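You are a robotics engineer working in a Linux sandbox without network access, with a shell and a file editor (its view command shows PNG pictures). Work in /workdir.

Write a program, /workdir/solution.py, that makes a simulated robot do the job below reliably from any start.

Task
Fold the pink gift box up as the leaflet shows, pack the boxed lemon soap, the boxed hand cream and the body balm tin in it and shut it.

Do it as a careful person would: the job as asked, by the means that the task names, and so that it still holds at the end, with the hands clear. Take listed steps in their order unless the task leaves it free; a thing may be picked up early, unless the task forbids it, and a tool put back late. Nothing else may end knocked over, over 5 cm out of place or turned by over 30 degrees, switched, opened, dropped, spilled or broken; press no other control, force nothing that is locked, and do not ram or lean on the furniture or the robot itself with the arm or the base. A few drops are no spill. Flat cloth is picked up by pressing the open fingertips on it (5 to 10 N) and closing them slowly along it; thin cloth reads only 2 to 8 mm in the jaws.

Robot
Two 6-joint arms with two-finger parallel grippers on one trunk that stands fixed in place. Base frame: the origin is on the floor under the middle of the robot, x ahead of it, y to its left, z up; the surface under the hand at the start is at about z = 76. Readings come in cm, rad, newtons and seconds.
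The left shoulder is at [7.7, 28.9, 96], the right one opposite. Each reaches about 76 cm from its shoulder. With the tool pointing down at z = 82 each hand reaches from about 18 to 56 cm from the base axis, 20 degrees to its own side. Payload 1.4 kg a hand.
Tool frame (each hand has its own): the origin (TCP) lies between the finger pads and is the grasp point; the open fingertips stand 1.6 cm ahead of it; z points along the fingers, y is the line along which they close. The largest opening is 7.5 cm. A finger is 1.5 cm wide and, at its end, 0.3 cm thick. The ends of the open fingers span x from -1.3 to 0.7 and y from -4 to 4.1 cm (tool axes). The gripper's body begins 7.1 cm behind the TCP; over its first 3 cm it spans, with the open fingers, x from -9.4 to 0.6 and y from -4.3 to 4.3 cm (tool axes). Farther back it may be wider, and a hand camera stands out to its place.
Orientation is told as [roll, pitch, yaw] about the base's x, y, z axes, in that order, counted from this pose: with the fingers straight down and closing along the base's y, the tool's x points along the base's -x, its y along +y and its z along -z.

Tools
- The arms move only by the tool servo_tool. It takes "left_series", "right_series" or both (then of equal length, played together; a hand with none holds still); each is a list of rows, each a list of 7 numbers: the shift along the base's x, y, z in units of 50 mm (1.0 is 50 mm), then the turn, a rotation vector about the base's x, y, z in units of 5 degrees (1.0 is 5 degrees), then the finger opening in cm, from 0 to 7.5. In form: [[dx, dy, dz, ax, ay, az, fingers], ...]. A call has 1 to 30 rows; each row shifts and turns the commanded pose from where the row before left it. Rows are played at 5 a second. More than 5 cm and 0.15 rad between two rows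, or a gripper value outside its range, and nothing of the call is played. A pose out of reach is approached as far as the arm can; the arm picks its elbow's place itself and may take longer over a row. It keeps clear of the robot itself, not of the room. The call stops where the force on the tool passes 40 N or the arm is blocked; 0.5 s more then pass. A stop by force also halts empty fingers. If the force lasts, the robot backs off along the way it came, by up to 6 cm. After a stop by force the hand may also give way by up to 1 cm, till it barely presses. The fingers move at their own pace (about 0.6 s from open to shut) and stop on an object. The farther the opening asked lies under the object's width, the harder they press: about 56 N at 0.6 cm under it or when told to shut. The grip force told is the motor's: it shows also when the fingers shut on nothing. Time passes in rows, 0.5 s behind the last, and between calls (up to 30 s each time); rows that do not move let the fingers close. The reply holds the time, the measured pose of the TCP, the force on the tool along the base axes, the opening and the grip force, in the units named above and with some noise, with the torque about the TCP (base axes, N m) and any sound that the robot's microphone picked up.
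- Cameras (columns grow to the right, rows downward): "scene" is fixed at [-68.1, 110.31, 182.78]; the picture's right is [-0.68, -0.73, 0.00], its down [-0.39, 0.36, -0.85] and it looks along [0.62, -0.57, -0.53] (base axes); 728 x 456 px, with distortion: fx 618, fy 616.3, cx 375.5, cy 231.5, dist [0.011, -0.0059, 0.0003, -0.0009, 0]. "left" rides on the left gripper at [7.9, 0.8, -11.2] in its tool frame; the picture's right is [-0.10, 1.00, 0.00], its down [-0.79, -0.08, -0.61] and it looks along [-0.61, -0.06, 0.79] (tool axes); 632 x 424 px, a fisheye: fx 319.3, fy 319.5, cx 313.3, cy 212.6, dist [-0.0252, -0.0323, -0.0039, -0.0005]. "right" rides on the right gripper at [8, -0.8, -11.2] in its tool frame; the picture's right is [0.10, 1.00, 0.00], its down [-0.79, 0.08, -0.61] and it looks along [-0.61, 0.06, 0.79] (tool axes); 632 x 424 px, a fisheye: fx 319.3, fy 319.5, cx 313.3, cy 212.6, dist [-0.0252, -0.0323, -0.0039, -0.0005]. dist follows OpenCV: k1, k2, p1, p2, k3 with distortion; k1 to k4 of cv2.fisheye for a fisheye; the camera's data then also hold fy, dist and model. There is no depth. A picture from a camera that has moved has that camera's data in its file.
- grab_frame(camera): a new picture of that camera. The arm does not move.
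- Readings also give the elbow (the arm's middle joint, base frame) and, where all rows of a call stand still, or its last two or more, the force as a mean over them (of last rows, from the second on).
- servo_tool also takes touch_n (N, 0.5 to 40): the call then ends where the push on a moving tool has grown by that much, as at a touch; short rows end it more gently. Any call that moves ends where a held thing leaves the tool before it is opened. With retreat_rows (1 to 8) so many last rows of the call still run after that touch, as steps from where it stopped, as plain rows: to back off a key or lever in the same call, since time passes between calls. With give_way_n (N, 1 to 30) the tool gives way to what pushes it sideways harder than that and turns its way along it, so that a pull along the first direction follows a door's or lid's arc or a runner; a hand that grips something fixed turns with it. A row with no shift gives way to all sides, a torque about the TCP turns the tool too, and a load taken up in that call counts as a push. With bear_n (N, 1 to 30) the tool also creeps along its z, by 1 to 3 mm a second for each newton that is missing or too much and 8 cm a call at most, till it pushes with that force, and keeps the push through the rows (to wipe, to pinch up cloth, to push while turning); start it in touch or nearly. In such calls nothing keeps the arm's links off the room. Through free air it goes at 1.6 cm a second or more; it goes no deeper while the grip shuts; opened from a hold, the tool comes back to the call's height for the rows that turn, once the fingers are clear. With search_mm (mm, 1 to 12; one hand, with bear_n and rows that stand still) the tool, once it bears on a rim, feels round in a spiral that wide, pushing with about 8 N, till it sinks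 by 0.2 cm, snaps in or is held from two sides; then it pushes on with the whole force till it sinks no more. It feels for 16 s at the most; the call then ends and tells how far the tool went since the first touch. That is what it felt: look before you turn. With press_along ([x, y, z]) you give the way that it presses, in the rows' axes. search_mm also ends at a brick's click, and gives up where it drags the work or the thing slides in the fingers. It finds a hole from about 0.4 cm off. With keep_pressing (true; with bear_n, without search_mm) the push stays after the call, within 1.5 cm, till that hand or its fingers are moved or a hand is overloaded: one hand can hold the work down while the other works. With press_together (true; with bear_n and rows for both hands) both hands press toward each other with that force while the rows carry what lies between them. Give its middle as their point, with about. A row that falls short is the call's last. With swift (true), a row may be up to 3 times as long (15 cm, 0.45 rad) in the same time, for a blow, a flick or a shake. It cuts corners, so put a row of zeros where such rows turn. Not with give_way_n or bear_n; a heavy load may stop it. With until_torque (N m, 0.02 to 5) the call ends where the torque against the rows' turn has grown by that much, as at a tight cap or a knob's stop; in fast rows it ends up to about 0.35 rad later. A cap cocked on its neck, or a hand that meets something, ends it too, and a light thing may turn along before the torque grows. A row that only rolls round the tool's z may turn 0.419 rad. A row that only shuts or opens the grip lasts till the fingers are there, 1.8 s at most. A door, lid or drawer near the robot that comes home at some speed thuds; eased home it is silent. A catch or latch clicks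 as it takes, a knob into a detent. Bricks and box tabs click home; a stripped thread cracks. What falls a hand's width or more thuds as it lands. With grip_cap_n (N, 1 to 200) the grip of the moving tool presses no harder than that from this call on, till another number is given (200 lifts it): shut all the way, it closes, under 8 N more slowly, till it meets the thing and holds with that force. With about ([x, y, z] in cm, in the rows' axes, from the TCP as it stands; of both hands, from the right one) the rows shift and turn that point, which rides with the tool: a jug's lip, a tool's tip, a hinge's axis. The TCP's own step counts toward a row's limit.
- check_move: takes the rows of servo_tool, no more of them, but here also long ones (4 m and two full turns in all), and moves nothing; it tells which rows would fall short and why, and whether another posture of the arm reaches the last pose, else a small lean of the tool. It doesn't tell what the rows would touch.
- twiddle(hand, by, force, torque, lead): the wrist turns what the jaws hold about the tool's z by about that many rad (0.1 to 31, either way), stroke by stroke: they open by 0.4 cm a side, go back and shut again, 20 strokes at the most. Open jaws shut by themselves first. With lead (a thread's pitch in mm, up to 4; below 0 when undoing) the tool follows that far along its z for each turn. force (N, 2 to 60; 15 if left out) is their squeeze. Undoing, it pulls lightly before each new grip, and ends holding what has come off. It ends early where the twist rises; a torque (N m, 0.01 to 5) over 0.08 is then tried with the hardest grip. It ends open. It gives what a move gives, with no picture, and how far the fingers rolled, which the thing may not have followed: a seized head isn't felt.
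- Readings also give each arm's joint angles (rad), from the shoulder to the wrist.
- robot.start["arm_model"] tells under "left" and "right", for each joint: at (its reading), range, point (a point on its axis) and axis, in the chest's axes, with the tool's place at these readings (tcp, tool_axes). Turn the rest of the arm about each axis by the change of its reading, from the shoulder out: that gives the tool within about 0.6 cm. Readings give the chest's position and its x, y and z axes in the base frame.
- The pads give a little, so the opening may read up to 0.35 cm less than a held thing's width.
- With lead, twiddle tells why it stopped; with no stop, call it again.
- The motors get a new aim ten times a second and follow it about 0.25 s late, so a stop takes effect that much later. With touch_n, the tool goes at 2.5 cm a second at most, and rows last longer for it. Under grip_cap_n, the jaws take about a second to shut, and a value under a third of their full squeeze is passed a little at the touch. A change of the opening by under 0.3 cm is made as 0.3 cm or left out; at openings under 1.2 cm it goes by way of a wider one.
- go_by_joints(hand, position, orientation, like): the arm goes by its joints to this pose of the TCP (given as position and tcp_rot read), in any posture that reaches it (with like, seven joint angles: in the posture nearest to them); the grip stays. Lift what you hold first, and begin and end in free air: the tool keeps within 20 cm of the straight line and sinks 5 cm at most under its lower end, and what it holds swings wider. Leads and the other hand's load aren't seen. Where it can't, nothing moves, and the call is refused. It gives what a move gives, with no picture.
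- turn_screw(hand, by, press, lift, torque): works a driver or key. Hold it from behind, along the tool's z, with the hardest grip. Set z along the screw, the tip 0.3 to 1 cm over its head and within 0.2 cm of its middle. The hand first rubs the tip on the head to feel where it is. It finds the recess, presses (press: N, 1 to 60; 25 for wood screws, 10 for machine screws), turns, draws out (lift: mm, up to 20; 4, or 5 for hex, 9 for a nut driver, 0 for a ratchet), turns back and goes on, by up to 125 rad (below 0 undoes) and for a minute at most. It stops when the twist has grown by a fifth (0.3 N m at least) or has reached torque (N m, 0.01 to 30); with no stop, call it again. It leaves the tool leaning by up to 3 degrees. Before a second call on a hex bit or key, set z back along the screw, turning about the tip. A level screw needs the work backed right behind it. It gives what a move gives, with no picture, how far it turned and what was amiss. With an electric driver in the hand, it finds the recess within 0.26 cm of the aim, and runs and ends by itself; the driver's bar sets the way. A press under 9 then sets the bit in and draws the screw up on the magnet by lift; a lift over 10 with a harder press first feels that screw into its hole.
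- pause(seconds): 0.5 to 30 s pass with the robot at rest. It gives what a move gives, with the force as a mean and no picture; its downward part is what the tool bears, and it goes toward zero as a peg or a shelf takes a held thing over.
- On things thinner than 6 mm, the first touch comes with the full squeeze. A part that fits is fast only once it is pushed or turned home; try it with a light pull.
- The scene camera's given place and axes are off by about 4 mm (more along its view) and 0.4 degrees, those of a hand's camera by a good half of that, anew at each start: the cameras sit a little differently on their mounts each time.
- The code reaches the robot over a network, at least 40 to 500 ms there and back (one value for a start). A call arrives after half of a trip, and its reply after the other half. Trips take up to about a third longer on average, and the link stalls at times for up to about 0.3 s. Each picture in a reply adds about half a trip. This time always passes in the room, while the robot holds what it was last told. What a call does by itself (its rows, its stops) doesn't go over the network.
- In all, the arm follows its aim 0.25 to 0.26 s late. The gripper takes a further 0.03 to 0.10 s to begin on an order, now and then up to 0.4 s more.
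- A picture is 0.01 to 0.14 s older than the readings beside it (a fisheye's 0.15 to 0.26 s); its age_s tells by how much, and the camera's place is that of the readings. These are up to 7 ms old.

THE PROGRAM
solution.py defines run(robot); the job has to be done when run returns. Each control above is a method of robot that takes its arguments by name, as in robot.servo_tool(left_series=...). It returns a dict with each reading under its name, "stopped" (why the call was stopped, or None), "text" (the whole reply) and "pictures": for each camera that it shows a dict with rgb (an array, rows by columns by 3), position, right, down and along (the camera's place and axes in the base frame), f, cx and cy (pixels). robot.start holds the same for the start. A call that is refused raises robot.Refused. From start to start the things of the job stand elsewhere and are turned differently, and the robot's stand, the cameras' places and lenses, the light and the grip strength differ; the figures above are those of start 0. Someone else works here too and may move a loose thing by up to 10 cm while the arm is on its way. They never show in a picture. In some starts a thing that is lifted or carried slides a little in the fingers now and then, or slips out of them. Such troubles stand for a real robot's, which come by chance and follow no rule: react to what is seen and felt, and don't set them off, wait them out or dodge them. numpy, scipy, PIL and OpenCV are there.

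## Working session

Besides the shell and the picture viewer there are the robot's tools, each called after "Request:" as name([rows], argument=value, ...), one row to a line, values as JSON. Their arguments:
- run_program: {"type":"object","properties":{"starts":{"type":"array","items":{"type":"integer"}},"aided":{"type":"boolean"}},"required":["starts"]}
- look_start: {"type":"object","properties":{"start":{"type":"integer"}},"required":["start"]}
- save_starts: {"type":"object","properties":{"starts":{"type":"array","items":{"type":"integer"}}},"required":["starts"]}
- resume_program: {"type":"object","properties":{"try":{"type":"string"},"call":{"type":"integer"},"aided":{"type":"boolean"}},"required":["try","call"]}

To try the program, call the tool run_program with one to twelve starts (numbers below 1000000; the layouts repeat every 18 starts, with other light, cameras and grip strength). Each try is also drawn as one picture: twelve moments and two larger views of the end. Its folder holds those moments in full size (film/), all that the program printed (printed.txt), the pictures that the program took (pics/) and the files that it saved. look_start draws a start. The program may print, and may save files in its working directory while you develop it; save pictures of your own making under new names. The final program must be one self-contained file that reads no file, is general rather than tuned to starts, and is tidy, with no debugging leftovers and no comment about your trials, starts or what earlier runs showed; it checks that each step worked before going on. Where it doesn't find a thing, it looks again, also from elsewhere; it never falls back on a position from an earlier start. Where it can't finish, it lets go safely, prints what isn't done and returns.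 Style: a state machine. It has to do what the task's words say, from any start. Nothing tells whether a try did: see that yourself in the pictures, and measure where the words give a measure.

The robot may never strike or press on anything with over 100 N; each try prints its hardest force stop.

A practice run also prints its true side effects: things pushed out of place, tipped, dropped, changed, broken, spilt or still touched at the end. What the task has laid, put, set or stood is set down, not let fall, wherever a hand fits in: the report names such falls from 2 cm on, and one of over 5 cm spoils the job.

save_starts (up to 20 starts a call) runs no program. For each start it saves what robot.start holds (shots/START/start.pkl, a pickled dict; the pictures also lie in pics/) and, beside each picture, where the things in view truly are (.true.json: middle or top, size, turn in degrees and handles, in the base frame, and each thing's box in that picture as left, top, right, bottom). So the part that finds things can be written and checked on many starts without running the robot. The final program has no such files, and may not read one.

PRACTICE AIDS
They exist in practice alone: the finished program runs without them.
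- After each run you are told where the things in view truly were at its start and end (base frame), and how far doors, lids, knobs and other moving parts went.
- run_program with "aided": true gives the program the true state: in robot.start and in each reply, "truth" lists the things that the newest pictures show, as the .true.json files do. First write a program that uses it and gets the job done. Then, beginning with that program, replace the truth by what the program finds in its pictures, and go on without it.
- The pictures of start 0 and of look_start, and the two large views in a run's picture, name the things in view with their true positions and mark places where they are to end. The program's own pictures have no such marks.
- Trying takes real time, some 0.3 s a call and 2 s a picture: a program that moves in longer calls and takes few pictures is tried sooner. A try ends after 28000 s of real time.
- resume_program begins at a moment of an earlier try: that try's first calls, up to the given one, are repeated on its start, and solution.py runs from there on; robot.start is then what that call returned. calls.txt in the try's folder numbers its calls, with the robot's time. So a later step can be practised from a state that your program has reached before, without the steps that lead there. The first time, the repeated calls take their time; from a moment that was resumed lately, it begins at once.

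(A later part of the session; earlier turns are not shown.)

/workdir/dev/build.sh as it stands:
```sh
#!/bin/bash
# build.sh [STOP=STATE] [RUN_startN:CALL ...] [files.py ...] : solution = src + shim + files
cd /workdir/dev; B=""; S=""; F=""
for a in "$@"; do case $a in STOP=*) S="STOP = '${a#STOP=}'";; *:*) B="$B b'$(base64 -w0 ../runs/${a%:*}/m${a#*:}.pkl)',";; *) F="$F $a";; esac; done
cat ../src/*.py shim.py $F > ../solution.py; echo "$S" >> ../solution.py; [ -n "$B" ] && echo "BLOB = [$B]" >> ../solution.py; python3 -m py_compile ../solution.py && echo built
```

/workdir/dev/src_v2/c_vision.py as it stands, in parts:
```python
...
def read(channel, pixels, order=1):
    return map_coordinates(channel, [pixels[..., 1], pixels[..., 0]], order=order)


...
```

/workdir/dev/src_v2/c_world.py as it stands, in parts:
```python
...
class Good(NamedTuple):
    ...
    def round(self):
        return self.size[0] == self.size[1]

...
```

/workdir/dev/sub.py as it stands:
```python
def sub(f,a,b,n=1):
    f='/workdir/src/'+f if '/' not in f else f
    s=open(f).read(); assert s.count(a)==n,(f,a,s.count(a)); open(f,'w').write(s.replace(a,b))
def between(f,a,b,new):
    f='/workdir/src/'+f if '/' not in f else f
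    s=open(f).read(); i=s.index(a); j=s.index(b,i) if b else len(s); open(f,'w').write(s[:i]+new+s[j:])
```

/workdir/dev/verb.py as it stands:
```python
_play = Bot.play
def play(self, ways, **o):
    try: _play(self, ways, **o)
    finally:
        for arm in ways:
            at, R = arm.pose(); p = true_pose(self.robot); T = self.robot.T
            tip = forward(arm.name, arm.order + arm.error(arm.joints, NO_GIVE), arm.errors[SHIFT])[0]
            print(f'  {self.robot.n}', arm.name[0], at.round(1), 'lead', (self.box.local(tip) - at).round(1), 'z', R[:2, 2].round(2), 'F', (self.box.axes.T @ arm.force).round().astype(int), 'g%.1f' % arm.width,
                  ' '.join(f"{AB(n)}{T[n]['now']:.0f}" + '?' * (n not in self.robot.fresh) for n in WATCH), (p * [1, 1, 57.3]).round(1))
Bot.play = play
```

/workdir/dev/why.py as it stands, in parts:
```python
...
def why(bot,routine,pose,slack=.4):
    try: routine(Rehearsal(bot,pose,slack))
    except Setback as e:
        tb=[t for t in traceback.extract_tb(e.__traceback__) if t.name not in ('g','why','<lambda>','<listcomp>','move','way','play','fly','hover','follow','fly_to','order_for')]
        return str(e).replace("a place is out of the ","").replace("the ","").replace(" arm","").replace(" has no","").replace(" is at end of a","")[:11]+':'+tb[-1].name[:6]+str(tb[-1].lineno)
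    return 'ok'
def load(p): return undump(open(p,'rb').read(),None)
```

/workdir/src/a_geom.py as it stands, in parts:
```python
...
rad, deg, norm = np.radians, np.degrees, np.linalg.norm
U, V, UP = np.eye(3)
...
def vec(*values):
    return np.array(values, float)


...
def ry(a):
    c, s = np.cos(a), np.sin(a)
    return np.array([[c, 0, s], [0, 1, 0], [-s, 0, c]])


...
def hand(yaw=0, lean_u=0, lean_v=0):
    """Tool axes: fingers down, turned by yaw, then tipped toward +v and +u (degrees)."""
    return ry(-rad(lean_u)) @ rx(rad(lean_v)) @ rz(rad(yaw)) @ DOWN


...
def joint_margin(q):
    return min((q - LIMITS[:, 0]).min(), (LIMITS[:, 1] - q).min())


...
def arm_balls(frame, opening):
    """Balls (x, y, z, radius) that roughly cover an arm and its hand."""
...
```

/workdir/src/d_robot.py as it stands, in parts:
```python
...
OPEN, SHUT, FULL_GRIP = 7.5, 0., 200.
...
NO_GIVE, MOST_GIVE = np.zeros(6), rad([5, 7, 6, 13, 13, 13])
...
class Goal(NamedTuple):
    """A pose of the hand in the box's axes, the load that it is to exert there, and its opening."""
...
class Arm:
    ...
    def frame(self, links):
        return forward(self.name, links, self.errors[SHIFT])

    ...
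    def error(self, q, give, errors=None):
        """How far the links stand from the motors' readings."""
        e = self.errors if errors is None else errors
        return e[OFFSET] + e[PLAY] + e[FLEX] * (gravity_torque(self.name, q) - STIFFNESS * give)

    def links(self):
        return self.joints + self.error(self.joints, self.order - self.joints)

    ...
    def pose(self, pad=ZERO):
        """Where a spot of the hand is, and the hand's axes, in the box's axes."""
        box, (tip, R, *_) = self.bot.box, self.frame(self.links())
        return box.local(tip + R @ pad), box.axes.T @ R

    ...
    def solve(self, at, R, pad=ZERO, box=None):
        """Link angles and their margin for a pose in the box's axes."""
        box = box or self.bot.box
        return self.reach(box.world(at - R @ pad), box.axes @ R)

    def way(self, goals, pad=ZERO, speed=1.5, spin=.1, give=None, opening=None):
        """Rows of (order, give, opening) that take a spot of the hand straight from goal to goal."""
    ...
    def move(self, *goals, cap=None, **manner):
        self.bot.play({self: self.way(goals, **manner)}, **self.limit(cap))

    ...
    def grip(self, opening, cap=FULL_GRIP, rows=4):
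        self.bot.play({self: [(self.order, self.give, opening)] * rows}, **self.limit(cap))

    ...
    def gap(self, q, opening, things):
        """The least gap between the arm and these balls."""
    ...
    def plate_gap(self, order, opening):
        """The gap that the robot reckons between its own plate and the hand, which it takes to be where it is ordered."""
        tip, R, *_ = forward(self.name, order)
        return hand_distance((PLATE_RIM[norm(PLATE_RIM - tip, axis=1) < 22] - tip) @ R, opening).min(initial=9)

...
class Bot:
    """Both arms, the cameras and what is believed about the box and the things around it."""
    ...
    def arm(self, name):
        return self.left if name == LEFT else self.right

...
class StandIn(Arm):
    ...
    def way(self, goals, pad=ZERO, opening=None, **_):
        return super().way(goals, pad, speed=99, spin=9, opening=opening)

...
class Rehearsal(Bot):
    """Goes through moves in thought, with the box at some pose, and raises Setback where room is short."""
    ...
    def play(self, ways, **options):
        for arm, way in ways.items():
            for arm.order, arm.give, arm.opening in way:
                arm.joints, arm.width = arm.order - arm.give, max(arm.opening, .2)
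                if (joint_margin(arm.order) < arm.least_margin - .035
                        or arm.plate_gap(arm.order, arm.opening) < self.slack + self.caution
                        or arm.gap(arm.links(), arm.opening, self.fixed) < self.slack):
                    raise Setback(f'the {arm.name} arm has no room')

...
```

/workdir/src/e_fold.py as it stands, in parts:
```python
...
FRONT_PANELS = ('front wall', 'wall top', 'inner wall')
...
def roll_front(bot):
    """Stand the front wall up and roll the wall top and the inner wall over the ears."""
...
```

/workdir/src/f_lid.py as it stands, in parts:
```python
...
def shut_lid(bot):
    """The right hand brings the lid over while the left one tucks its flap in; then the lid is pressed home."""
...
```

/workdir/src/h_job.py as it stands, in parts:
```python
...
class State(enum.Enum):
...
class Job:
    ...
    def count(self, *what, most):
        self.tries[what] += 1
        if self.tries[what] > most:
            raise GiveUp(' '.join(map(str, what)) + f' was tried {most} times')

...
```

```bash
cd /workdir; for d in runs/070_* runs/071_*; do echo $d; grep -v "look@" $d/log.txt | sed 's/ z \[[^]]*\]//; s/\[ */[/g; s/  */ /g' | cut -c1-120 | head -48; done
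```

```text
runs/070_start20
> carry_box right 1 [38.5 -8. 0. ] @102 t195
 103 l [-3. 4.6 8.9] lead [0.1 -0.2 0.6] F [1 -1 -1] g0.0 Ns0 Fs84 bw0 Nw0? [32.4 -5.5 -1. ]
 104 l [-10. 26.5 19.6] lead [0.2 0.1 0.4] F [0 0 -1] g0.0 Ns0? Fs84 bw0 Nw0? [32.4 -5.5 -1. ]
 105 r [9.1 -2. 9.6] lead [-0. 0. -0.2] F [-1 -2 0] g4.6 Ns0 Fs84 bw0 Nw0? [32.4 -5.5 -1. ]
 107 r [9.4 -1.7 3.9] lead [-0.3 -0.3 -0.7] F [1 0 0] g4.6 Ns0 Fs84 bw0 Nw0? [32.4 -5.5 -1. ]
 108 r [8.9 -2.2 3.1] lead [-0. -0.1 -0.4] F [1 1 0] g4.6 Ns0 Fs84 bw0 Nw0? [32.4 -5.5 -1. ]
 109 r [9. -2.1 3.2] lead [0.1 -0. -0.2] F [-4 -3 0] g4.6 Ns0 Fs84 bw0 Nw0? [32.4 -5.5 -1. ]
 110 r [9.1 -2. 3.3] lead [-0. -0.1 -0.3] F [-1 -3 0] g0.2 Ns0 Fs89 bw0 Nw0? [32.5 -5.5 -1. ]
 111 r [9.1 -2. 3.4] lead [0. 0. 0.] F [0 0 0] g0.2 Ns0 Fs89 bw-0 Nw0? [32.5 -5.5 -1. ]
 112 r [9. -1.8 3.6] lead [0.2 -0.2 -0.2] F [-1 0 0] g0.2 Ns0 Fs89 bw0 Nw0? [38. -7.1 0. ]
 113 r [9.3 -2. 3.5] lead [0.1 -0.2 -0.3] F [1 2 0] g0.2 Ns0 Fs89 bw0 Nw0? [38.2 -7.4 1. ]
 114 r [9.2 -2. 3.4] lead [0.1 -0.1 0. ] F [-2 -1 0] g0.2 Ns0 Fs89 bw0 Nw0? [38.2 -7.4 1. ]
 115 r [9.2 -2. 3.4] lead [0.1 -0. 0. ] F [-2 0 0] g4.0 Ns0 Fs84 bw0 Nw0? [38.2 -7.4 1. ]
 116 r [9. -2. 8.7] lead [0.2 0. 0.8] F [1 1 -2] g4.0 Ns0 Fs84 bw0 Nw0? [38.2 -7.4 1. ]
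 = Fs84 Ffe-8 Fbe-8 [38.2 -7.4 1. ]
> loosen_near_side @117 t216
 118 r [9.1 -3.8 8.8] lead [0.1 -0.2 0.6] F [4 3 0] g4.5 Ns0 Fs84 bw0 Nw0? [38.2 -7.4 1. ]
 120 r [9.2 -3.8 4.3] lead [-0. -0.3 -0.3] F [0 0 1] g4.5 Ns0 Fs84 bw0 Nw0? [38.2 -7.4 1. ]
 121 r [9.1 -4.1 3.4] lead [0. -0.2 -0.3] F [-3 -1 0] g4.5 Ns0 Fs84 bw0 Nw0? [38.2 -7.4 1. ]
 122 r [9.1 -4.1 3.5] lead [-0. -0.2 -0.4] F [-2 0 0] g0.2 Ns0 Fs90 bw-0 Nw0? [38.2 -7.4 1. ]
 123 l [-10.6 1.5 10.1] lead [0. -0.5 -0.1] F [-1 2 0] g0.0 Ns0 Fs90 bw-0 Nw0? [38.2 -7.4 1. ]
 125 l [-10.3 0.8 3.2] lead [-0.3 0.2 -0.7] F [1 0 1] g0.0 Ns0 Fs90 bw-0 Nw0? [38.2 -7.4 1. ]
 126 l [-10.1 0.8 1.1] lead [-4.7 8.1 -6.4] F [-1 1 22] g0.0 Ns0 Fs90 bw0 Nw0? [38.2 -7.4 1. ]
 TEXT 127 right hand out of reach, approached as far as the arm can: row 11 (row 11: the arm would meet the other arm; s
 TEXT 127 the left forearm leant on something, up to 31 N
 127 r [4. -5.5 13.3] lead [0. 0. 0.] F [24 -4 -1] g0.2 Ns35 Fs91 bw11 Nw0? [37.1 -10.2 -4. ]
Traceback (most recent call last):
 File "solution.py", line 2413, in run
 try: (globals().get('main') or Job.run)(job)
 ~~~~~~~~~~~~~~~~~~~~~~~~~~~~~~~~~~^^^^^
 File "solution.py", line 2435, in main
 while job.box['near side'] < 7 and job.tries['loosening the', 'near side'] < 1: job.raise_sides()
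 ~~~~~~~~~~~~~~~^^
 File "solution.py", line 2395, in g
 return f(self)
 File "solution.py", line 2132, in raise_sides
 steps[0][1](self.bot)
 ~~~~~~~~~~~^^^^^^^^^^
 File "solution.py", line 2385, in g
 r = f(first, *a, **k); p = true_pose(bot.robot); print(' =', angles(bot.robot), '' if p is None else (p * [1, 1, 57.3])
 File "solution.py", line 1335, in loosen_near_side
 right.move(*(swung(angle, 2) for angle in np.linspace(0, most, 5)[1:]))
 ~~~~~~~~~~^^^^^^^^^^^^^^^^^^^^^^^^^^^^^^^^^^^^^^^^^^^^^^^^^^^^^^^^^^^^^
 File "solution.py", line 891, in move
 self.bot.play({self: self.way(goals, **manner)}, **self.limit(cap))
 ~~~~~~~~~~~~~^^^^^^^^^^^^^^^^^^^^^^^^^^^^^^^^^^^^^^^^^^^^^^^^^^^^^^
 File "solution.py", line 2422, in play
 try: _play(self, ways, **o)
runs/071_start27
> loosen_front @368 t712
 369 l [-9.6 31. 20.1] lead [0.6 -0.1 -0. ] F [1 -1 2] g4.0 fw-0 wt1 iw0 Fs84? [33.2 -9.8 0. ]
 370 r [9. -1.2 9.8] lead [0.1 0.2 -0.4] F [-3 -3 0] g4.5 fw-0 wt1 iw0? Fs84 [33.2 -9.8 0. ]
 372 r [9.5 -0.7 3.6] lead [-0.3 -0.1 -0.6] F [-1 -2 1] g4.5 fw-0 wt1 iw0 Fs84 [33.2 -9.8 0. ]
 373 r [9.2 -0.9 3.3] lead [-0.3 -0.2 -0.5] F [0 -1 1] g4.5 fw-0 wt1 iw0 Fs84 [33.2 -9.8 0. ]
 374 r [9.1 -1.1 3.3] lead [-0.2 -0.1 -0.5] F [0 0 2] g0.2 fw0 wt1 iw0 Fs90 [33.2 -9.9 1. ]
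 375 l [2. 18. 6.] lead [1. -0.5 -0.2] F [-2 1 0] g7.5 fw0 wt1 iw0 Fs90 [33.2 -9.9 1. ]
 377 l [3.5 17.6 2.7] lead [0.6 -0.3 -0.5] F [-1 0 1] g7.5 fw0 wt1 iw0 Fs90 [33.2 -9.9 1. ]
 378 l [3.2 17.8 2.4] lead [0.5 -0.2 -0.3] F [0 -1 0] g7.5 fw0 wt1 iw0 Fs90 [33.2 -9.9 1. ]
 379 r [8.9 -1.2 4.5] lead [-0. 0.2 0.5] F [1 1 0] g0.2 fw0 wt1 iw0 Fs88 [32.9 -9.8 1. ]
 380 r [9.1 -1. 5.6] lead [0. 0.1 0.5] F [1 1 -1] g0.2 fw0 wt1 iw0 Fs87 [33.1 -9.4 0. ]
 381 l [2.5 14.8 2.5] lead [1. -0.6 -0.3] F [-2 1 1] g7.5 fw0 wt1 iw0 Fs87 [33.1 -9.4 0. ]
 382 l [2.8 14.6 2.3] lead [1.2 -0.6 -0.1] F [0 0 0] g7.5 fw0 wt1 iw0 Fs87 [33.2 -9.5 0. ]
 383 r [8.8 -0.9 3.4] lead [-1.6 -0.3 -3.6] F [-1 0 11] g0.2 fw13 wt6 iw6 Fs89 [32.7 -9.6 1. ]
 383 l [2.4 14.3 3.2] lead [0.9 -0.8 0.9] F [2 0 -2] g7.5 fw13 wt6 iw6 Fs89 [32.7 -9.6 1. ]
 384 l [2.2 12.5 6.6] lead [1.1 -1.6 1.3] F [1 1 0] g7.5 fw30 wt9 iw8 Fs89 [32.7 -9.7 1. ]
 386 l [1.9 18.4 7.4] lead [1.1 -0.5 0.5] F [-1 1 0] g7.5 fw13 wt1 iw1 Fs89 [32.7 -9.7 1. ]
 387 r [8.7 -1. 3.4] lead [0.1 0.1 -0.1] F [0 0 0] g0.2 fw13 wt1 iw1 Fs89 [32.6 -9.7 1. ]
 388 r [8.7 -1. 3.4] lead [0. 0.1 -0.1] F [0 0 0] g4.0 fw13 wt1 iw1 Fs84 [32.6 -9.7 1. ]
 389 r [8.5 -1.2 8.9] lead [0.3 0.2 0.6] F [-2 -1 -1] g4.0 fw13 wt1 iw1 Fs84 [32.6 -9.7 1. ]
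 ? iw 19/22 sd3.7 1/1
 ? iw 19/22 sd3.7 1/1
 = fw13 wt1 iw1 Fs84 Ffe86 Fbe87 Ns82 Nfe86 Nbe86 [32.6 -9.7 1. ]
> carry_box left -1 [33.5 -8.4 0. ] @391 t750
 = fw13 wt1 iw1 Fs84 Ffe86 Fbe87 Ns82 Nfe86 Nbe86 [33.3 -7.8 1. ]
> prefold_front @406 t772
 ? iw 30/31 sd7.0 51/58
 ? iw 30/31 sd7.0 51/58
 = fw25 wt1 iw58 Fs84 Ffe86 Fbe87 Ns82 Nfe86 Nbe86 [33.3 -7.8 1. ]
> roll_front @428 t824
> click_front @451 t853
 ? fw 23/25 sd1.3 51/52
 ? fw 23/25 sd1.3 51/52
 = fw52 wt36 iw73 Fs84 Ffe86 Fbe87 Ns82 Nfe86 Nbe86 [33.3 -7.8 1. ]
 = fw52 wt36 iw73 Fs84 Ffe86 Fbe87 Ns82 Nfe86 Nbe86 [33.3 -7.8 1. ]
> roll_front @461 t867
> click_front @484 t899
 TEXT 490 stopped in row 2 (left hand): the arm was blocked; the commanded pose is now the measured one
Traceback (most recent call last):
 File "solution.py", line 2413, in run
 try: (globals().get('main') or Job.run)(job)
 ~~~~~~~~~~~~~~~~~~~~~~~~~~~~~~~~~~^^^^^
 File "solution.py", line 2442, in main
 while job.fold_front() is s: pass
 ~~~~~~~~~~~~~~^^
 File "solution.py", line 2395, in g
 return f(self)
 File "solution.py", line 2164, in fold_front
```

```bash
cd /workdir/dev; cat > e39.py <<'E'
def main(job):
    global WATCH
    bot = job.bot; s = job.state; n = bot.robot.n
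    if s is State.FRONT_WALL:
        WATCH = [*FRONT_PANELS, 'far front ear', 'near front ear', 'far side', 'near side']; roll_front(bot)
    elif s is State.LID:
        WATCH = ['back wall', 'lid', 'flap']; shut_lid(bot)
    else:
        Bot.play = _play
        while (job.turn_ears if s is State.EARS else job.turn_wings)() is s: pass
E
cat > show.sh <<'E'
#!/bin/bash
for n in "$@"; do for d in /workdir/runs/0$n* /workdir/runs/$n*; do [ -f $d/log.txt ] && { echo ${d##*/}; grep -v "look@" $d/log.txt | sed '/^Traceback/,/^[A-Za-z<]/{/^ /d}' | sed 's/ z \[[^]]*\]//; s/\[ */[/g; s/  */ /g' | awk 'p!=$0{print} {p=$0}' | cut -c1-${W:-125}; }; done; done
E
chmod +x show.sh; ./build.sh 071_start27:428 066_start29:336 066_start21:513 066_start19:358 066_start30:473 verb.py e39.py
```

```text
built
```

Request:
resume_program(try="071_start27", call=428, aided=true)

```text
start 27: the program ran to its end; ended at 869 s after 33 calls; force stops 0; side effects: gb box is still touched; picture: runs/072_start27/film.png
truly, at the start (base frame, cm): pink gift box middle [26.3, 5.5, 76.1], turned -175.0 degrees; boxed lemon soap middle [49.7, -7.5, 78.3], turned 83.0 degrees; pink gift box inside top [26.3, 5.3, 76.3], turned -175.0 degrees; boxed hand cream middle [52.0, 6.3, 78.3], turned 83.0 degrees; body balm tin middle [54.0, 18.7, 78.2], turned 81.0 degrees; pink gift box left front ear middle [37.0, 17.7, 76.1], turned to -0.0 degrees (shut 90.0, open 0.0); pink gift box wall top middle [25.1, 19.5, 76.1], turned to -0.0 degrees (shut 90.0, open 0.0); pink gift box front wall middle [25.3, 16.7, 76.1], turned to -0.0 degrees (shut 90.0, open 0.0); pink gift box inner wall middle [24.9, 22.4, 76.1], turned to -0.0 degrees (shut 90.0, open 0.0); pink gift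 box back wall middle [27.2, -5.7, 76.1], turned to -0.0 degrees (shut 90.0, open 0.0); pink gift box lid middle [28.1, -16.4, 76.1], turned to 0.0 degrees (shut 90.0, open 0.0); pink gift box left side middle [38.0, 6.5, 76.1], turned to 0.0 degrees (shut 90.0, open 0.0); pink gift box right back ear middle [15.6, -6.6, 76.1], turned to 0.0 degrees (shut 90.0, open 0.0); pink gift box left back ear middle [38.9, -4.7, 76.1], turned to 0.0 degrees (shut 90.0, open 0.0); pink gift box right lid wing middle [17.5, -17.6, 76.1], turned to 0.0 degrees (shut 90.0, open 0.0); pink gift box left lid wing middle [38.8, -15.8, 76.1], turned to 0.0 degrees (shut 90.0, open 0.0)
truly, at the end (base frame, cm): pink gift box middle [33.3, -7.8, 76.1], turned -179.0 degrees; boxed lemon soap middle [51.7, -7.4, 78.3], turned 90.0 degrees; pink gift box inside top [33.3, -8.0, 76.3], turned -179.0 degrees; boxed hand cream middle [52.9, 6.4, 78.3], turned 86.0 degrees; body balm tin middle [54.2, 18.8, 78.2], turned 84.0 degrees; pink gift box inner wall middle [33.1, 1.6, 81.6], turned to 73.7 degrees (shut 90.0, open 0.0); pink gift box back wall middle [33.4, -19.0, 76.2], turned to 0.2 degrees (shut 90.0, open 0.0); pink gift box wall top middle [33.1, 4.0, 80.5], turned to 35.8 degrees (shut 90.0, open 0.0); pink gift box left back ear middle [40.0, -16.2, 79.0], turned to 86.7 degrees (shut 90.0, open 0.0); pink gift box right back ear middle [26.7, -16.4, 79.1], turned to 86.2 degrees (shut 90.0, open 0.0); pink gift box front wall middle [33.1, 2.4, 78.2], turned to 51.9 degrees (shut 90.0, open 0.0); pink gift box right front ear middle [26.5, 0.6, 79.1], turned to 86.1 degrees (shut 90.0, open 0.0); pink gift box left side middle [42.7, -7.6, 78.7], turned to 84.2 degrees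 (shut 90.0, open 0.0); pink gift box right side middle [23.8, -8.0, 78.7], turned to 82.1 degrees (shut 90.0, open 0.0); pink gift box left front ear middle [39.6, 0.8, 79.0], turned to 86.2 degrees (shut 90.0, open 0.0); pink gift box lid middle [33.6, -29.7, 76.2], turned to -0.2 degrees (shut 90.0, open 0.0)
truly, parts that move: pink gift box left front ear turns from 90 (shut) to 0 (open) degrees: -0 at the start, -0 to 96.2 on the way, 86.2 at the end; pink gift box wall top turns from 90 (shut) to 0 (open) degrees: -0 at the start, -0 to 68.8 on the way, 35.8 at the end; pink gift box front wall turns from 90 (shut) to 0 (open) degrees: -0 at the start, -0.2 to 91 on the way, 51.9 at the end; pink gift box inner wall turns from 90 (shut) to 0 (open) degrees: -0 at the start, -0 to 126 on the way, 73.7 at the end; pink gift box back wall turns from 90 (shut) to 0 (open) degrees: -0 at the start, -0.1 to 0.9 on the way, 0.2 at the end; pink gift box lid turns from 90 (shut) to 0 (open) degrees: 0 at the start, -0.2 to 0 on the way, -0.2 at the end; pink gift box left side turns from 90 (shut) to 0 (open) degrees: 0 at the start, 0 to 89.7 on the way, 84.2 at the end; pink gift box right back ear turns from 90 (shut) to 0 (open) degrees: 0 at the start, 0 to 86.3 on the way, 86.2 at the end
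```

```bash
cd /workdir/dev; ./show.sh 72 | sed 's/\[[0-9.]* -[0-9.]* -*[0-9.]* *\]$//'
```

```text
072_start27
> roll_front @428 t824
 429 l [-3.3 13.9 10.5] lead [0.8 -0.3 0.1] F [1 -1 0] g7.5 fw25 wt1 iw58 Ffe86 Nfe86 Fs84 Ns82 
 431 l [-3. 13.7 6.8] lead [0.5 0. -0.3] F [0 0 1] g7.5 fw25 wt1 iw58 Ffe86 Nfe86 Fs84 Ns82 
 432 l [-2.5 12.5 3.6] lead [0.5 -0.3 -0.2] F [0 1 0] g7.5 fw25 wt1 iw58 Ffe86 Nfe86 Fs84 Ns82 
 433 l [-2.5 12.3 3.8] lead [0.5 -0.4 -0.1] F [1 0 -1] g7.5 fw25 wt1 iw58 Ffe86 Nfe86 Fs84 Ns82 
 434 l [-2.9 10.8 4. ] lead [0.4 -0.3 -0.3] F [1 0 1] g7.5 fw25 wt1 iw58 Ffe86 Nfe86 Fs84 Ns82 
 435 l [-3.2 7.7 7.3] lead [1. -1.5 1.7] F [1 4 -2] g7.5 fw75 wt1 iw58 Ffe87 Nfe87 Fs84 Ns82 
 436 l [-3.1 7.2 7.3] lead [1.6 -1.4 1.2] F [-1 4 -2] g7.5 fw81 wt1 iw58 Ffe88 Nfe88 Fs84 Ns82 
 437 l [-2.4 6.9 7.1] lead [1.5 -1.5 0.9] F [0 4 0] g7.5 fw83 wt1 iw58 Ffe88 Nfe88 Fs84 Ns82 
 438 l [-2.3 6.7 7. ] lead [1.3 -1.4 0.6] F [-1 3 1] g7.5 fw86 wt1 iw58 Ffe89 Nfe89 Fs84 Ns82 
 439 l [-2.8 7.2 6.8] lead [0.5 -1. 0.5] F [2 3 1] g4.8 fw91 wt1 iw58 Ffe96 Nfe95 Fs83 Ns82 
 440 l [-3.2 7.5 5.8] lead [0.9 -0.7 -0.1] F [-1 2 0] g4.8 fw86 wt2 iw63 Ffe89 Nfe89 Fs83 Ns82 
 441 l [-3.2 7.4 4.8] lead [0.8 -0. -0.6] F [1 -1 0] g4.5 fw85 wt5 iw84 Ffe89 Nfe89 Fs83 Ns82 
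 442 l [-3.2 7.7 4.4] lead [0.5 0.4 -1. ] F [0 1 3] g4.2 fw83 wt7 iw97 Ffe88 Nfe88 Fs83 Ns82 
 443 l [-3.2 7.5 4.4] lead [0.2 1.1 -1.6] F [0 -1 4] g3.9 fw85 wt8 iw100 Ffe89 Nfe91 Fs83 Ns82 
 444 l [-3.2 7.6 4.6] lead [0.1 1.3 -2. ] F [0 -1 4] g3.6 fw85 wt8 iw103 Ffe89 Nfe89 Fs83 Ns83 
 445 l [-3.1 7.1 4.1] lead [0.5 0.8 -1.5] F [-1 2 3] g3.3 fw88 wt9 iw109 Ffe89 Nfe89 Fs83 Ns83 
 446 l [-3.1 7.2 3.9] lead [0.8 0.1 -1.1] F [0 1 4] g2.8 fw90 wt10 iw118 Ffe90 Nfe90 Fs84 Ns84 
 447 l [-3.2 7.3 3.9] lead [1.2 -0.7 -1.1] F [-1 3 4] g2.6 fw90 wt12 iw120 Ffe90 Nfe90 Fs84 Ns84 
 448 l [-3.2 7.5 3.9] lead [1.6 -1.7 -0.9] F [0 3 7] g2.2 fw90 wt17 iw122 Ffe90 Nfe90 Fs85 Ns85 
 449 l [-3.3 7.8 3.9] lead [1.9 -2.6 -0.7] F [0 4 7] g1.6 fw90 wt23 iw126 Ffe90 Nfe90 Fs86 Ns86 
 450 l [-3.2 7.9 3.8] lead [1.3 -1.4 -2. ] F [0 3 9] g1.2 fw90 wt36 iw126 Ffe90 Nfe90 Fs87 Ns87 
 451 l [-3.2 8.1 3.8] lead [1.3 -1.6 -2. ] F [-2 4 8] g0.9 fw90 wt47 iw125 Ffe90 Nfe90 Fs87 Ns87 
> click_front @451 t855
 452 l [-3.2 8. 3.8] lead [1.3 -1.5 -2. ] F [-1 5 8] g1.0 fw90 wt48 iw122 Ffe90 Nfe90 Fs87 Ns87 
 453 l [-3.3 7.9 3.7] lead [-4. 0.8 0.1] F [5 0 2] g1.0 fw90 wt52 iw122 Ffe90 Nfe90 Fs88 Ns88 
 454 l [-3.4 7.9 3.8] lead [-2.4 0.7 -2.5] F [4 2 10] g1.0 fw90 wt52 iw122 Ffe90 Nfe90 Fs88 Ns88 
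 455 l [-3.5 7.9 3.8] lead [-2.6 1.2 -4.3] F [7 2 16] g1.0 fw90 wt53 iw121 Ffe90 Nfe90 Fs88 Ns88 
 456 l [-4.2 7.9 2.2] lead [-2.3 1.8 -4.7] F [6 -1 17] g1.1 fw90 wt56 iw121 Ffe90 Nfe90 Fs88 Ns88 
 457 l [-4.4 7.9 2.1] lead [-2.8 2.5 -6.7] F [4 2 25] g1.1 fw90 wt58 iw120 Ffe90 Nfe90 Fs88 Ns88 
 458 l [-4.3 8.7 1.9] lead [-2.8 1.7 -6.5] F [1 5 26] g2.9 fw90 wt69 iw108 Ffe90 Nfe90 Fs88 Ns88 
 459 l [-6.2 8.6 7.7] lead [0.7 -0.3 0.3] F [2 -3 -1] g3.0 fw52 wt36 iw74 Ffe86 Nfe86 Fs84 Ns82 
 460 l [-0.9 9.4 9.7] lead [0.9 -0.4 0.3] F [3 -3 0] g3.0 fw52 wt36 iw74 Ffe86 Nfe86 Fs84 Ns82 
 ? fw 24/25 sd1.3 51/52
 = fw52 wt36 iw74 Fs84 Ffe86 Fbe87 Ns82 Nfe86 Nbe86 
END FRONT_WALL calls 461 sim 868 real 40 fw52 wt36 iw74 Fs84 Ffe86 Fbe87 Ns82 Nfe86 Nbe86
```

```bash
cd /workdir/dev; cat > e40.py <<'E'
def click_front(bot):
    arm, R, bot.heard = bot.left, hand(0, -26), ''
    arm.grip(SHUT, 10, rows=2)
    arm.move(Goal(vec(-4, 8.3, 3.2), hand(0, -12), -3 * U), Goal(vec(-5.5, 8.3, 3.2), R, -3 * U), speed=.6, spin=.06)
    Bot.play = play
    for height, force in ((2.4, 4), (2, 9), (1.6, 15), (1.6, 20)):
        arm.move(Goal(vec(-5.5, 8.3, height), R, -force * UP, .1 * force * V), speed=.4)
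    for opening, force in ((1.5, 20), (2, 20), (2.6, 20), (3.2, 20), (2, 24), (3.2, 24), (2, 28)):
        arm.move(Goal(vec(-5.5, 8.3, 1.6), R, -force * UP, .1 * force * V, opening), speed=.4)
        arm.grip(opening, 10, rows=12)
        print(arm.pose()[1][:, 2].round(2))
        if 'click' in bot.heard: break
    arm.grip(3.)
    arm.move(Goal(vec(-5.5, 8.3, 8), hand(0, -10)))
def main(job):
    global WATCH
    WATCH = [*FRONT_PANELS]; Bot.play = _play; roll_front(job.bot)
E
./build.sh 071_start27:428 066_start29:336 verb.py e40.py
```

```text
built
```

Request:
resume_program(try="071_start27", call=428, aided=true)

```text
start 27: the program ran to its end; ended at 893 s after 45 calls; force stops 0; side effects: gb box is still touched; picture: runs/073_start27/film.png
truly, at the start (base frame, cm): pink gift box middle [26.3, 5.5, 76.1], turned -175.0 degrees; boxed lemon soap middle [49.7, -7.5, 78.3], turned 83.0 degrees; pink gift box inside top [26.3, 5.3, 76.3], turned -175.0 degrees; boxed hand cream middle [52.0, 6.3, 78.3], turned 83.0 degrees; body balm tin middle [54.0, 18.7, 78.2], turned 81.0 degrees; pink gift box left front ear middle [37.0, 17.7, 76.1], turned to -0.0 degrees (shut 90.0, open 0.0); pink gift box wall top middle [25.1, 19.5, 76.1], turned to -0.0 degrees (shut 90.0, open 0.0); pink gift box front wall middle [25.3, 16.7, 76.1], turned to -0.0 degrees (shut 90.0, open 0.0); pink gift box inner wall middle [24.9, 22.4, 76.1], turned to -0.0 degrees (shut 90.0, open 0.0); pink gift box back wall middle [27.2, -5.7, 76.1], turned to -0.0 degrees (shut 90.0, open 0.0); pink gift box lid middle [28.1, -16.4, 76.1], turned to 0.0 degrees (shut 90.0, open 0.0); pink gift box left side middle [38.0, 6.5, 76.1], turned to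 0.0 degrees (shut 90.0, open 0.0); pink gift box right back ear middle [15.6, -6.6, 76.1], turned to 0.0 degrees (shut 90.0, open 0.0); pink gift box left back ear middle [38.9, -4.7, 76.1], turned to 0.0 degrees (shut 90.0, open 0.0); pink gift box right lid wing middle [17.5, -17.6, 76.1], turned to 0.0 degrees (shut 90.0, open 0.0); pink gift box left lid wing middle [38.8, -15.8, 76.1], turned to 0.0 degrees (shut 90.0, open 0.0)
truly, at the end (base frame, cm): pink gift box middle [33.3, -7.8, 76.1], turned -179.0 degrees; boxed lemon soap middle [51.7, -7.4, 78.3], turned 90.0 degrees; pink gift box inside top [33.3, -8.0, 76.3], turned -179.0 degrees; boxed hand cream middle [52.9, 6.4, 78.3], turned 86.0 degrees; body balm tin middle [54.2, 18.8, 78.2], turned 84.0 degrees; pink gift box right front ear middle [26.5, 0.6, 79.1], turned to 85.8 degrees (shut 90.0, open 0.0); pink gift box inner wall middle [33.1, 1.5, 81.5], turned to 72.9 degrees (shut 90.0, open 0.0); pink gift box back wall middle [33.4, -19.1, 76.1], turned to 0.2 degrees (shut 90.0, open 0.0); pink gift box left back ear middle [40.0, -16.2, 79.0], turned to 86.7 degrees (shut 90.0, open 0.0); pink gift box right back ear middle [26.7, -16.5, 79.1], turned to 86.1 degrees (shut 90.0, open 0.0); pink gift box front wall middle [33.1, 2.4, 78.2], turned to 52.0 degrees (shut 90.0, open 0.0); pink gift box left side middle [42.7, -7.7, 78.7], turned to 84.2 degrees (shut 90.0, open 0.0); pink gift box right side middle [23.8, -8.0, 78.7], turned to 82.2 degrees (shut 90.0, open 0.0); pink gift box left front ear middle [39.6, 0.8, 79.0], turned to 86.2 degrees (shut 90.0, open 0.0); pink gift box lid middle [33.6, -29.8, 76.2], turned to -0.2 degrees (shut 90.0, open 0.0); pink gift box left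 lid wing middle [44.3, -30.0, 76.2], turned to 0.3 degrees (shut 90.0, open 0.0)
truly, parts that move: pink gift box left front ear turns from 90 (shut) to 0 (open) degrees: -0 at the start, -0 to 95.2 on the way, 86.2 at the end; pink gift box wall top turns from 90 (shut) to 0 (open) degrees: -0 at the start, -0 to 69.4 on the way, 39 at the end; pink gift box front wall turns from 90 (shut) to 0 (open) degrees: -0 at the start, -0 to 90.9 on the way, 52 at the end; pink gift box inner wall turns from 90 (shut) to 0 (open) degrees: -0 at the start, -0 to 125.6 on the way, 72.9 at the end; pink gift box back wall turns from 90 (shut) to 0 (open) degrees: -0 at the start, -0 to 0.2 on the way, 0.2 at the end; pink gift box lid turns from 90 (shut) to 0 (open) degrees: 0 at the start, -0.2 to 0 on the way, -0.2 at the end; pink gift box left side turns from 90 (shut) to 0 (open) degrees: 0 at the start, 0 to 88.3 on the way, 84.2 at the end; pink gift box right back ear turns from 90 (shut) to 0 (open) degrees: 0 at the start, 0 to 86.2 on the way, 86.1 at the end
```

```bash
cd /workdir/dev; ./show.sh 73 | sed 's/\[[0-9.]* -[0-9.]* -*[0-9.]* *\]$//'
```

```text
073_start27
> roll_front @428 t824
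 454 l [-3.4 7.9 3.9] lead [-2.4 0.7 -2.6] F [5 2 9] g1.1 fw90 wt45 iw123 
 455 l [-3.6 7.8 3.7] lead [-2.5 1.3 -4.2] F [6 2 14] g1.1 fw90 wt48 iw123 
 456 l [-4.3 7.9 2.3] lead [-2.2 1.8 -4.8] F [6 2 17] g1.2 fw90 wt54 iw122 
 457 l [-4.4 7.9 2.2] lead [-2.5 2.3 -6. ] F [4 1 22] g1.1 fw90 wt56 iw120 
 458 l [-4.3 8. 1.9] lead [-2.6 2.2 -5.8] F [1 2 21] g1.5 fw90 wt69 iw108 
 459 l [-4.3 8. 1.9] lead [-2.7 2.2 -5.8] F [2 3 22] g1.5 fw90 wt69 iw108 
[-0.39 -0.09 -0.92]
 460 l [-4.3 8.2 1.9] lead [-2.6 2. -5.7] F [1 3 22] g2.0 fw90 wt69 iw108 
 461 l [-4.3 8.2 1.9] lead [-2.6 2. -5.7] F [1 3 23] g2.0 fw90 wt69 iw108 
[-0.39 -0.08 -0.92]
 462 l [-4.2 8.4 1.9] lead [-2.7 1.8 -5.8] F [0 4 23] g2.5 fw90 wt69 iw108 
 463 l [-4.2 8.4 1.9] lead [-2.7 1.8 -5.8] F [1 4 23] g2.5 fw90 wt69 iw108 
[-0.39 -0.06 -0.92]
 464 l [-4.3 8.7 1.9] lead [-2.7 1.5 -5.8] F [0 4 23] g3.1 fw90 wt69 iw107 
 465 l [-4.3 8.7 1.9] lead [-2.7 1.5 -5.8] F [1 5 24] g3.1 fw90 wt69 iw107 
[-0.39 -0.06 -0.92]
 466 l [-4.3 8.2 1.8] lead [-3. 2.4 -6.7] F [-1 1 28] g2.0 fw90 wt69 iw107 
 467 l [-4.3 8.2 1.8] lead [-3. 2.5 -6.7] F [0 4 26] g1.9 fw90 wt69 iw107 
[-0.38 -0.07 -0.92]
 468 l [-4.4 8.8 1.8] lead [-2.9 1.8 -6.7] F [-1 6 27] g3.1 fw90 wt69 iw108 
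 469 l [-4.4 8.8 1.8] lead [-2.9 1.8 -6.7] F [0 5 27] g3.1 fw90 wt69 iw107 
[-0.39 -0.05 -0.92]
 470 l [-4.4 8.4 1.4] lead [-3.2 2.7 -7.3] F [-1 4 30] g2.2 fw90 wt69 iw107 
 471 l [-4.4 8.4 1.4] lead [-3.2 2.7 -7.3] F [0 4 30] g2.2 fw90 wt69 iw107 
[-0.38 -0.06 -0.92]
 472 l [-4.5 8.8 1.4] lead [-3.2 2.3 -7.4] F [-1 5 30] g2.9 fw90 wt69 iw107 
 473 l [-6. 8.4 7.8] lead [0.5 -0.1 0.2] F [2 -2 -1] g3.0 fw52 wt39 iw73 
 = fw52 wt39 iw73 Fs84 Ffe86 Fbe87 Ns82 Nfe86 Nbe86 
END FRONT_WALL calls 473 sim 893 real 68 fw52 wt39 iw73 Fs84 Ffe86 Fbe87 Ns82 Nfe86 Nbe86
```

```bash
cd /workdir/dev; python3 - <<'E'
exec(open('sub.py').read())
between('/workdir/dev/e40.py',"    Bot.play = play","    arm.grip(3.)","""    for height, force in ((2.4, 4), (2, 9), (1.6, 15), (1.6, 19)):
        arm.move(Goal(vec(-5.5, 8.3, height), R, -force * UP, .1 * force * V), speed=.4)
    Bot.play = play
    for cap in (12, 20, 30, 45, 200):
        arm.grip(1.8, cap)
        if 'click' in bot.heard: break
        arm.grip(SHUT, cap, rows=8)
""")
E
./build.sh 071_start27:428 066_start29:336 verb.py e40.py
```

```text
built
```

Request:
resume_program(try="071_start27", call=428, aided=true)

```text
start 27: the program ran to its end; ended at 873 s after 36 calls; force stops 0; side effects: gb box is still touched; picture: runs/074_start27/film.png
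truly, at the start (base frame, cm): pink gift box middle [26.3, 5.5, 76.1], turned -175.0 degrees; boxed lemon soap middle [49.7, -7.5, 78.3], turned 83.0 degrees; pink gift box inside top [26.3, 5.3, 76.3], turned -175.0 degrees; boxed hand cream middle [52.0, 6.3, 78.3], turned 83.0 degrees; body balm tin middle [54.0, 18.7, 78.2], turned 81.0 degrees; pink gift box left front ear middle [37.0, 17.7, 76.1], turned to -0.0 degrees (shut 90.0, open 0.0); pink gift box wall top middle [25.1, 19.5, 76.1], turned to -0.0 degrees (shut 90.0, open 0.0); pink gift box front wall middle [25.3, 16.7, 76.1], turned to -0.0 degrees (shut 90.0, open 0.0); pink gift box inner wall middle [24.9, 22.4, 76.1], turned to -0.0 degrees (shut 90.0, open 0.0); pink gift box back wall middle [27.2, -5.7, 76.1], turned to -0.0 degrees (shut 90.0, open 0.0); pink gift box lid middle [28.1, -16.4, 76.1], turned to 0.0 degrees (shut 90.0, open 0.0); pink gift box left side middle [38.0, 6.5, 76.1], turned to 0.0 degrees (shut 90.0, open 0.0); pink gift box right back ear middle [15.6, -6.6, 76.1], turned to 0.0 degrees (shut 90.0, open 0.0); pink gift box left back ear middle [38.9, -4.7, 76.1], turned to 0.0 degrees (shut 90.0, open 0.0); pink gift box right lid wing middle [17.5, -17.6, 76.1], turned to 0.0 degrees (shut 90.0, open 0.0); pink gift box left lid wing middle [38.8, -15.8, 76.1], turned to 0.0 degrees (shut 90.0, open 0.0)
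truly, at the end (base frame, cm): pink gift box middle [33.2, -7.8, 76.1], turned -179.0 degrees; boxed lemon soap middle [51.7, -7.4, 78.3], turned 90.0 degrees; pink gift box inside top [33.3, -8.0, 76.3], turned -179.0 degrees; boxed hand cream middle [52.9, 6.4, 78.3], turned 86.0 degrees; body balm tin middle [54.2, 18.8, 78.2], turned 84.0 degrees; pink gift box right front ear middle [26.8, 0.4, 78.8], turned to 89.6 degrees (shut 90.0, open 0.0); pink gift box back wall middle [33.4, -19.0, 76.1], turned to 0.1 degrees (shut 90.0, open 0.0); pink gift box wall top middle [33.1, 0.5, 81.3], turned to 80.3 degrees (shut 90.0, open 0.0); pink gift box left back ear middle [39.7, -16.2, 78.7], turned to 86.7 degrees (shut 90.0, open 0.0); pink gift box right back ear middle [27.0, -16.4, 78.7], turned to 86.2 degrees (shut 90.0, open 0.0); pink gift box inner wall middle [33.1, 0.2, 78.9], turned to 98.7 degrees (shut 90.0, open 0.0); pink gift box front wall middle [33.1, 0.9, 78.7], turned to 89.5 degrees (shut 90.0, open 0.0); pink gift box left side middle [42.4, -7.6, 78.7], turned to 88.9 degrees (shut 90.0, open 0.0); pink gift box right side middle [24.1, -8.0, 78.7], turned to 88.9 degrees (shut 90.0, open 0.0); pink gift box left front ear middle [39.4, 0.6, 78.8], turned to 89.6 degrees (shut 90.0, open 0.0); pink gift box lid middle [33.6, -29.7, 76.2], turned to -0.1 degrees (shut 90.0, open 0.0)
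truly, parts that move: pink gift box left front ear turns from 90 (shut) to 0 (open) degrees: -0 at the start, -0 to 96.8 on the way, 89.6 at the end; pink gift box wall top turns from 90 (shut) to 0 (open) degrees: -0 at the start, -0 to 81.8 on the way, 80.3 at the end; pink gift box front wall turns from 90 (shut) to 0 (open) degrees: -0 at the start, -0 to 91.1 on the way, 89.5 at the end; pink gift box inner wall turns from 90 (shut) to 0 (open) degrees: -0 at the start, -0 to 125.6 on the way, 98.7 at the end; pink gift box back wall turns from 90 (shut) to 0 (open) degrees: -0 at the start, -0 to 0.1 on the way, 0.1 at the end; pink gift box lid turns from 90 (shut) to 0 (open) degrees: 0 at the start, -0.1 to 0 on the way, -0.1 at the end; pink gift box left side turns from 90 (shut) to 0 (open) degrees: 0 at the start, 0 to 88.9 on the way, 88.9 at the end; pink gift box right back ear turns from 90 (shut) to 0 (open) degrees: 0 at the start, 0 to 86.2 on the way, 86.2 at the end
```

```bash
cd /workdir/dev; ./show.sh 74 | sed 's/\[[0-9.]* -[0-9.]* -*[0-9.]* *\]$//'
```

```text
074_start27
> roll_front @428 t824
 458 l [-4.3 8.1 2. ] lead [-2.6 2. -5.6] F [0 3 22] g1.8 fw90 wt69 iw108 
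 459 l [-4.3 8. 1.9] lead [-2.5 2.1 -5.4] F [4 1 22] g1.0 fw90 wt70 iw109 
 460 l [-4.3 8.2 1.8] lead [-2.6 1.9 -5.4] F [0 3 23] g1.8 fw90 wt69 iw110 
 461 l [-4.3 8. 1.7] lead [-2.5 2. -5.3] F [3 0 21] g1.0 fw90 wt71 iw109 
 TEXT 462 heard: click, click
 462 l [-4.2 8.2 1.7] lead [-2.6 1.9 -5.3] F [0 3 22] g1.8 fw90 wt81 iw98 
 463 l [-4.3 8.8 1.8] lead [-2.6 1.3 -5.4] F [1 3 22] g3.0 fw90 wt82 iw97 
 464 l [-6.1 8.5 7.7] lead [0.6 -0.2 0.3] F [1 -2 0] g3.1 fw90 wt80 iw99 
 = fw90 wt80 iw99 Fs89 Ffe90 Fbe87 Ns89 Nfe90 Nbe86 
END FRONT_WALL calls 464 sim 873 real 52 fw90 wt80 iw99 Fs89 Ffe90 Fbe87 Ns89 Nfe90 Nbe86
```

```bash
cd /workdir/dev; export OMP_NUM_THREADS=1; cat > /tmp/ed.py <<'E'
exec(open('/workdir/dev/sub.py').read())
A,D,F,L,G,H='a_geom.py','d_robot.py','e_fold.py','f_lid.py','g_pack.py','h_job.py'
between(F,"def click_front(bot):","    arm.grip(3.)\n    arm.move(Goal(vec(-5.5, 8.3, 8)","""def click_front(bot):
    \"\"\"With the double wall between the fingers, bear down on its top and squeeze it until both tabs go home.\"\"\"
    arm, R, bot.heard = bot.left, hand(0, -26), ''
    arm.grip(SHUT, 10, rows=2)
    arm.move(Goal(vec(-4, 8.3, 3.2), hand(0, -12), -3 * U), Goal(vec(-5.5, 8.3, 3.2), R, -3 * U), speed=.6, spin=.06)
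    for height, force in ((2.4, 4), (2, 9), (1.6, 15), (1.6, 19)):
        if norm(arm.force) < 26:
            arm.move(Goal(vec(-5.5, 8.3, height), R, -force * UP, .1 * force * V), speed=.4)
    arm.grip(1.8)
    for squeeze in (20, 26, 34, 45):
        if bot.heard.count('click') < 2:
            arm.grip(SHUT, squeeze, rows=8)
            arm.grip(1.8)
""")
sub(D,"""                        or arm.gap(arm.links(), arm.opening, self.fixed) < self.slack):""","""                        or arm.gap(arm.links(), arm.opening, self.fixed) < self.slack):""")
E
python3 /tmp/ed.py; cat > /tmp/v.py <<'E'
exec(open('/workdir/dev/why.py').read())
j=load('/workdir/runs/070_start20/end.pkl'); b=j.bot
def gaps(pose,vh,lh,yh,force,vg,lg,th,lag):
    r=Rehearsal(b,pose,0); L,Rr=r.arms
    for a in r.arms: a.least_margin=-9
    g=Goal(vec(-10.6,vh,.3),hand(yh,0,lh),-force*UP); o,gv,_=L.way([g])[-1]; L.order,L.give,L.joints,L.opening=o,gv,o-gv,0
    m=joint_margin(o); out=[9,9]; cr=vec(-9.15,0,.135)
    for t in (0,th/2,th):
        R=ry(-rad(t)); q,mm=Rr.solve(cr+R@(vec(9.15,vg,3.4)-cr),ry(-rad(t*(1-lag)))@hand(90,0,lg)); m=min(m,mm)
        for k,ql in enumerate((L.links(),o+L.error(o,NO_GIVE))):
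            out[k]=min(out[k],Rr.gap(q,0,arm_balls(L.frame(ql),0)),L.gap(ql,0,arm_balls(Rr.frame(q),0)))
    return f'{out[0]:4.1f}/{out[1]:4.1f} m{m:.2f} p{L.plate_gap(o,0):.1f} l{L.gap(L.links(),0,r.fixed):.1f}'
P=vec(38.2,-7.4,0.02)
print('orig',gaps(P,1,-30,-90,18,-4,0,35,0))
for vh,lh,f in ((4,-35,15),(6,-35,15),(6,-42,13)):
    for vg,lg in ((-5,0),(-5,15),(-5,25),(-6.5,25),(-5,35)):
        print(vh,lh,f,vg,lg,' | '.join(gaps(p,vh,lh,-90,f,vg,lg,45,lag) for p,lag in ((P,0),(P,.25),(vec(36.5,-3,0),.25))))
E
python3 /tmp/v.py
```

```text
orig  1.0/ 4.1 m0.45 p3.3 l5.9
4 -35 15 -5 0  2.4/ 6.2 m0.46 p3.3 l5.8 |  3.6/ 7.1 m0.46 p3.3 l5.8 |  3.6/ 6.6 m0.44 p1.8 l4.3
4 -35 15 -5 15  4.1/ 8.4 m0.64 p3.3 l5.8 |  5.6/ 9.0 m0.64 p3.3 l5.8 |  5.6/ 8.7 m0.62 p1.8 l4.3
4 -35 15 -5 25  5.5/ 9.0 m0.56 p3.3 l5.8 |  6.9/ 9.0 m0.74 p3.3 l5.8 |  6.9/ 9.0 m0.62 p1.8 l4.3
4 -35 15 -6.5 25  6.4/ 9.0 m0.54 p3.3 l5.8 |  7.7/ 9.0 m0.73 p3.3 l5.8 |  7.7/ 9.0 m0.62 p1.8 l4.3
4 -35 15 -5 35  6.8/ 9.0 m0.50 p3.3 l5.8 |  7.9/ 9.0 m0.70 p3.3 l5.8 |  7.9/ 9.0 m0.62 p1.8 l4.3
6 -35 15 -5 0  3.0/ 7.8 m0.46 p3.2 l5.8 |  4.3/ 8.6 m0.46 p3.2 l5.8 |  4.3/ 8.2 m0.44 p1.7 l4.3
6 -35 15 -5 15  5.1/ 9.0 m0.64 p3.2 l5.8 |  6.5/ 9.0 m0.64 p3.2 l5.8 |  6.5/ 9.0 m0.57 p1.7 l4.3
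6 -35 15 -5 25  6.6/ 9.0 m0.56 p3.2 l5.8 |  8.0/ 9.0 m0.74 p3.2 l5.8 |  8.0/ 9.0 m0.57 p1.7 l4.3
6 -35 15 -6.5 25  7.5/ 9.0 m0.54 p3.2 l5.8 |  9.0/ 9.0 m0.73 p3.2 l5.8 |  9.0/ 9.0 m0.57 p1.7 l4.3
6 -35 15 -5 35  8.3/ 9.0 m0.50 p3.2 l5.8 |  9.0/ 9.0 m0.70 p3.2 l5.8 |  9.0/ 9.0 m0.57 p1.7 l4.3
6 -42 13 -5 0  3.5/ 9.0 m0.46 p3.3 l5.8 |  5.1/ 9.0 m0.46 p3.3 l5.8 |  5.1/ 9.0 m0.44 p1.9 l4.3
6 -42 13 -5 15  5.8/ 9.0 m0.64 p3.3 l5.8 |  7.4/ 9.0 m0.64 p3.3 l5.8 |  7.4/ 9.0 m0.48 p1.9 l4.3
6 -42 13 -5 25  7.5/ 9.0 m0.56 p3.3 l5.8 |  9.0/ 9.0 m0.65 p3.3 l5.8 |  9.0/ 9.0 m0.48 p1.9 l4.3
6 -42 13 -6.5 25  8.5/ 9.0 m0.54 p3.3 l5.8 |  9.0/ 9.0 m0.65 p3.3 l5.8 |  9.0/ 9.0 m0.48 p1.9 l4.3
6 -42 13 -5 35  9.0/ 9.0 m0.50 p3.3 l5.8 |  9.0/ 9.0 m0.65 p3.3 l5.8 |  9.0/ 9.0 m0.48 p1.9 l4.3
```

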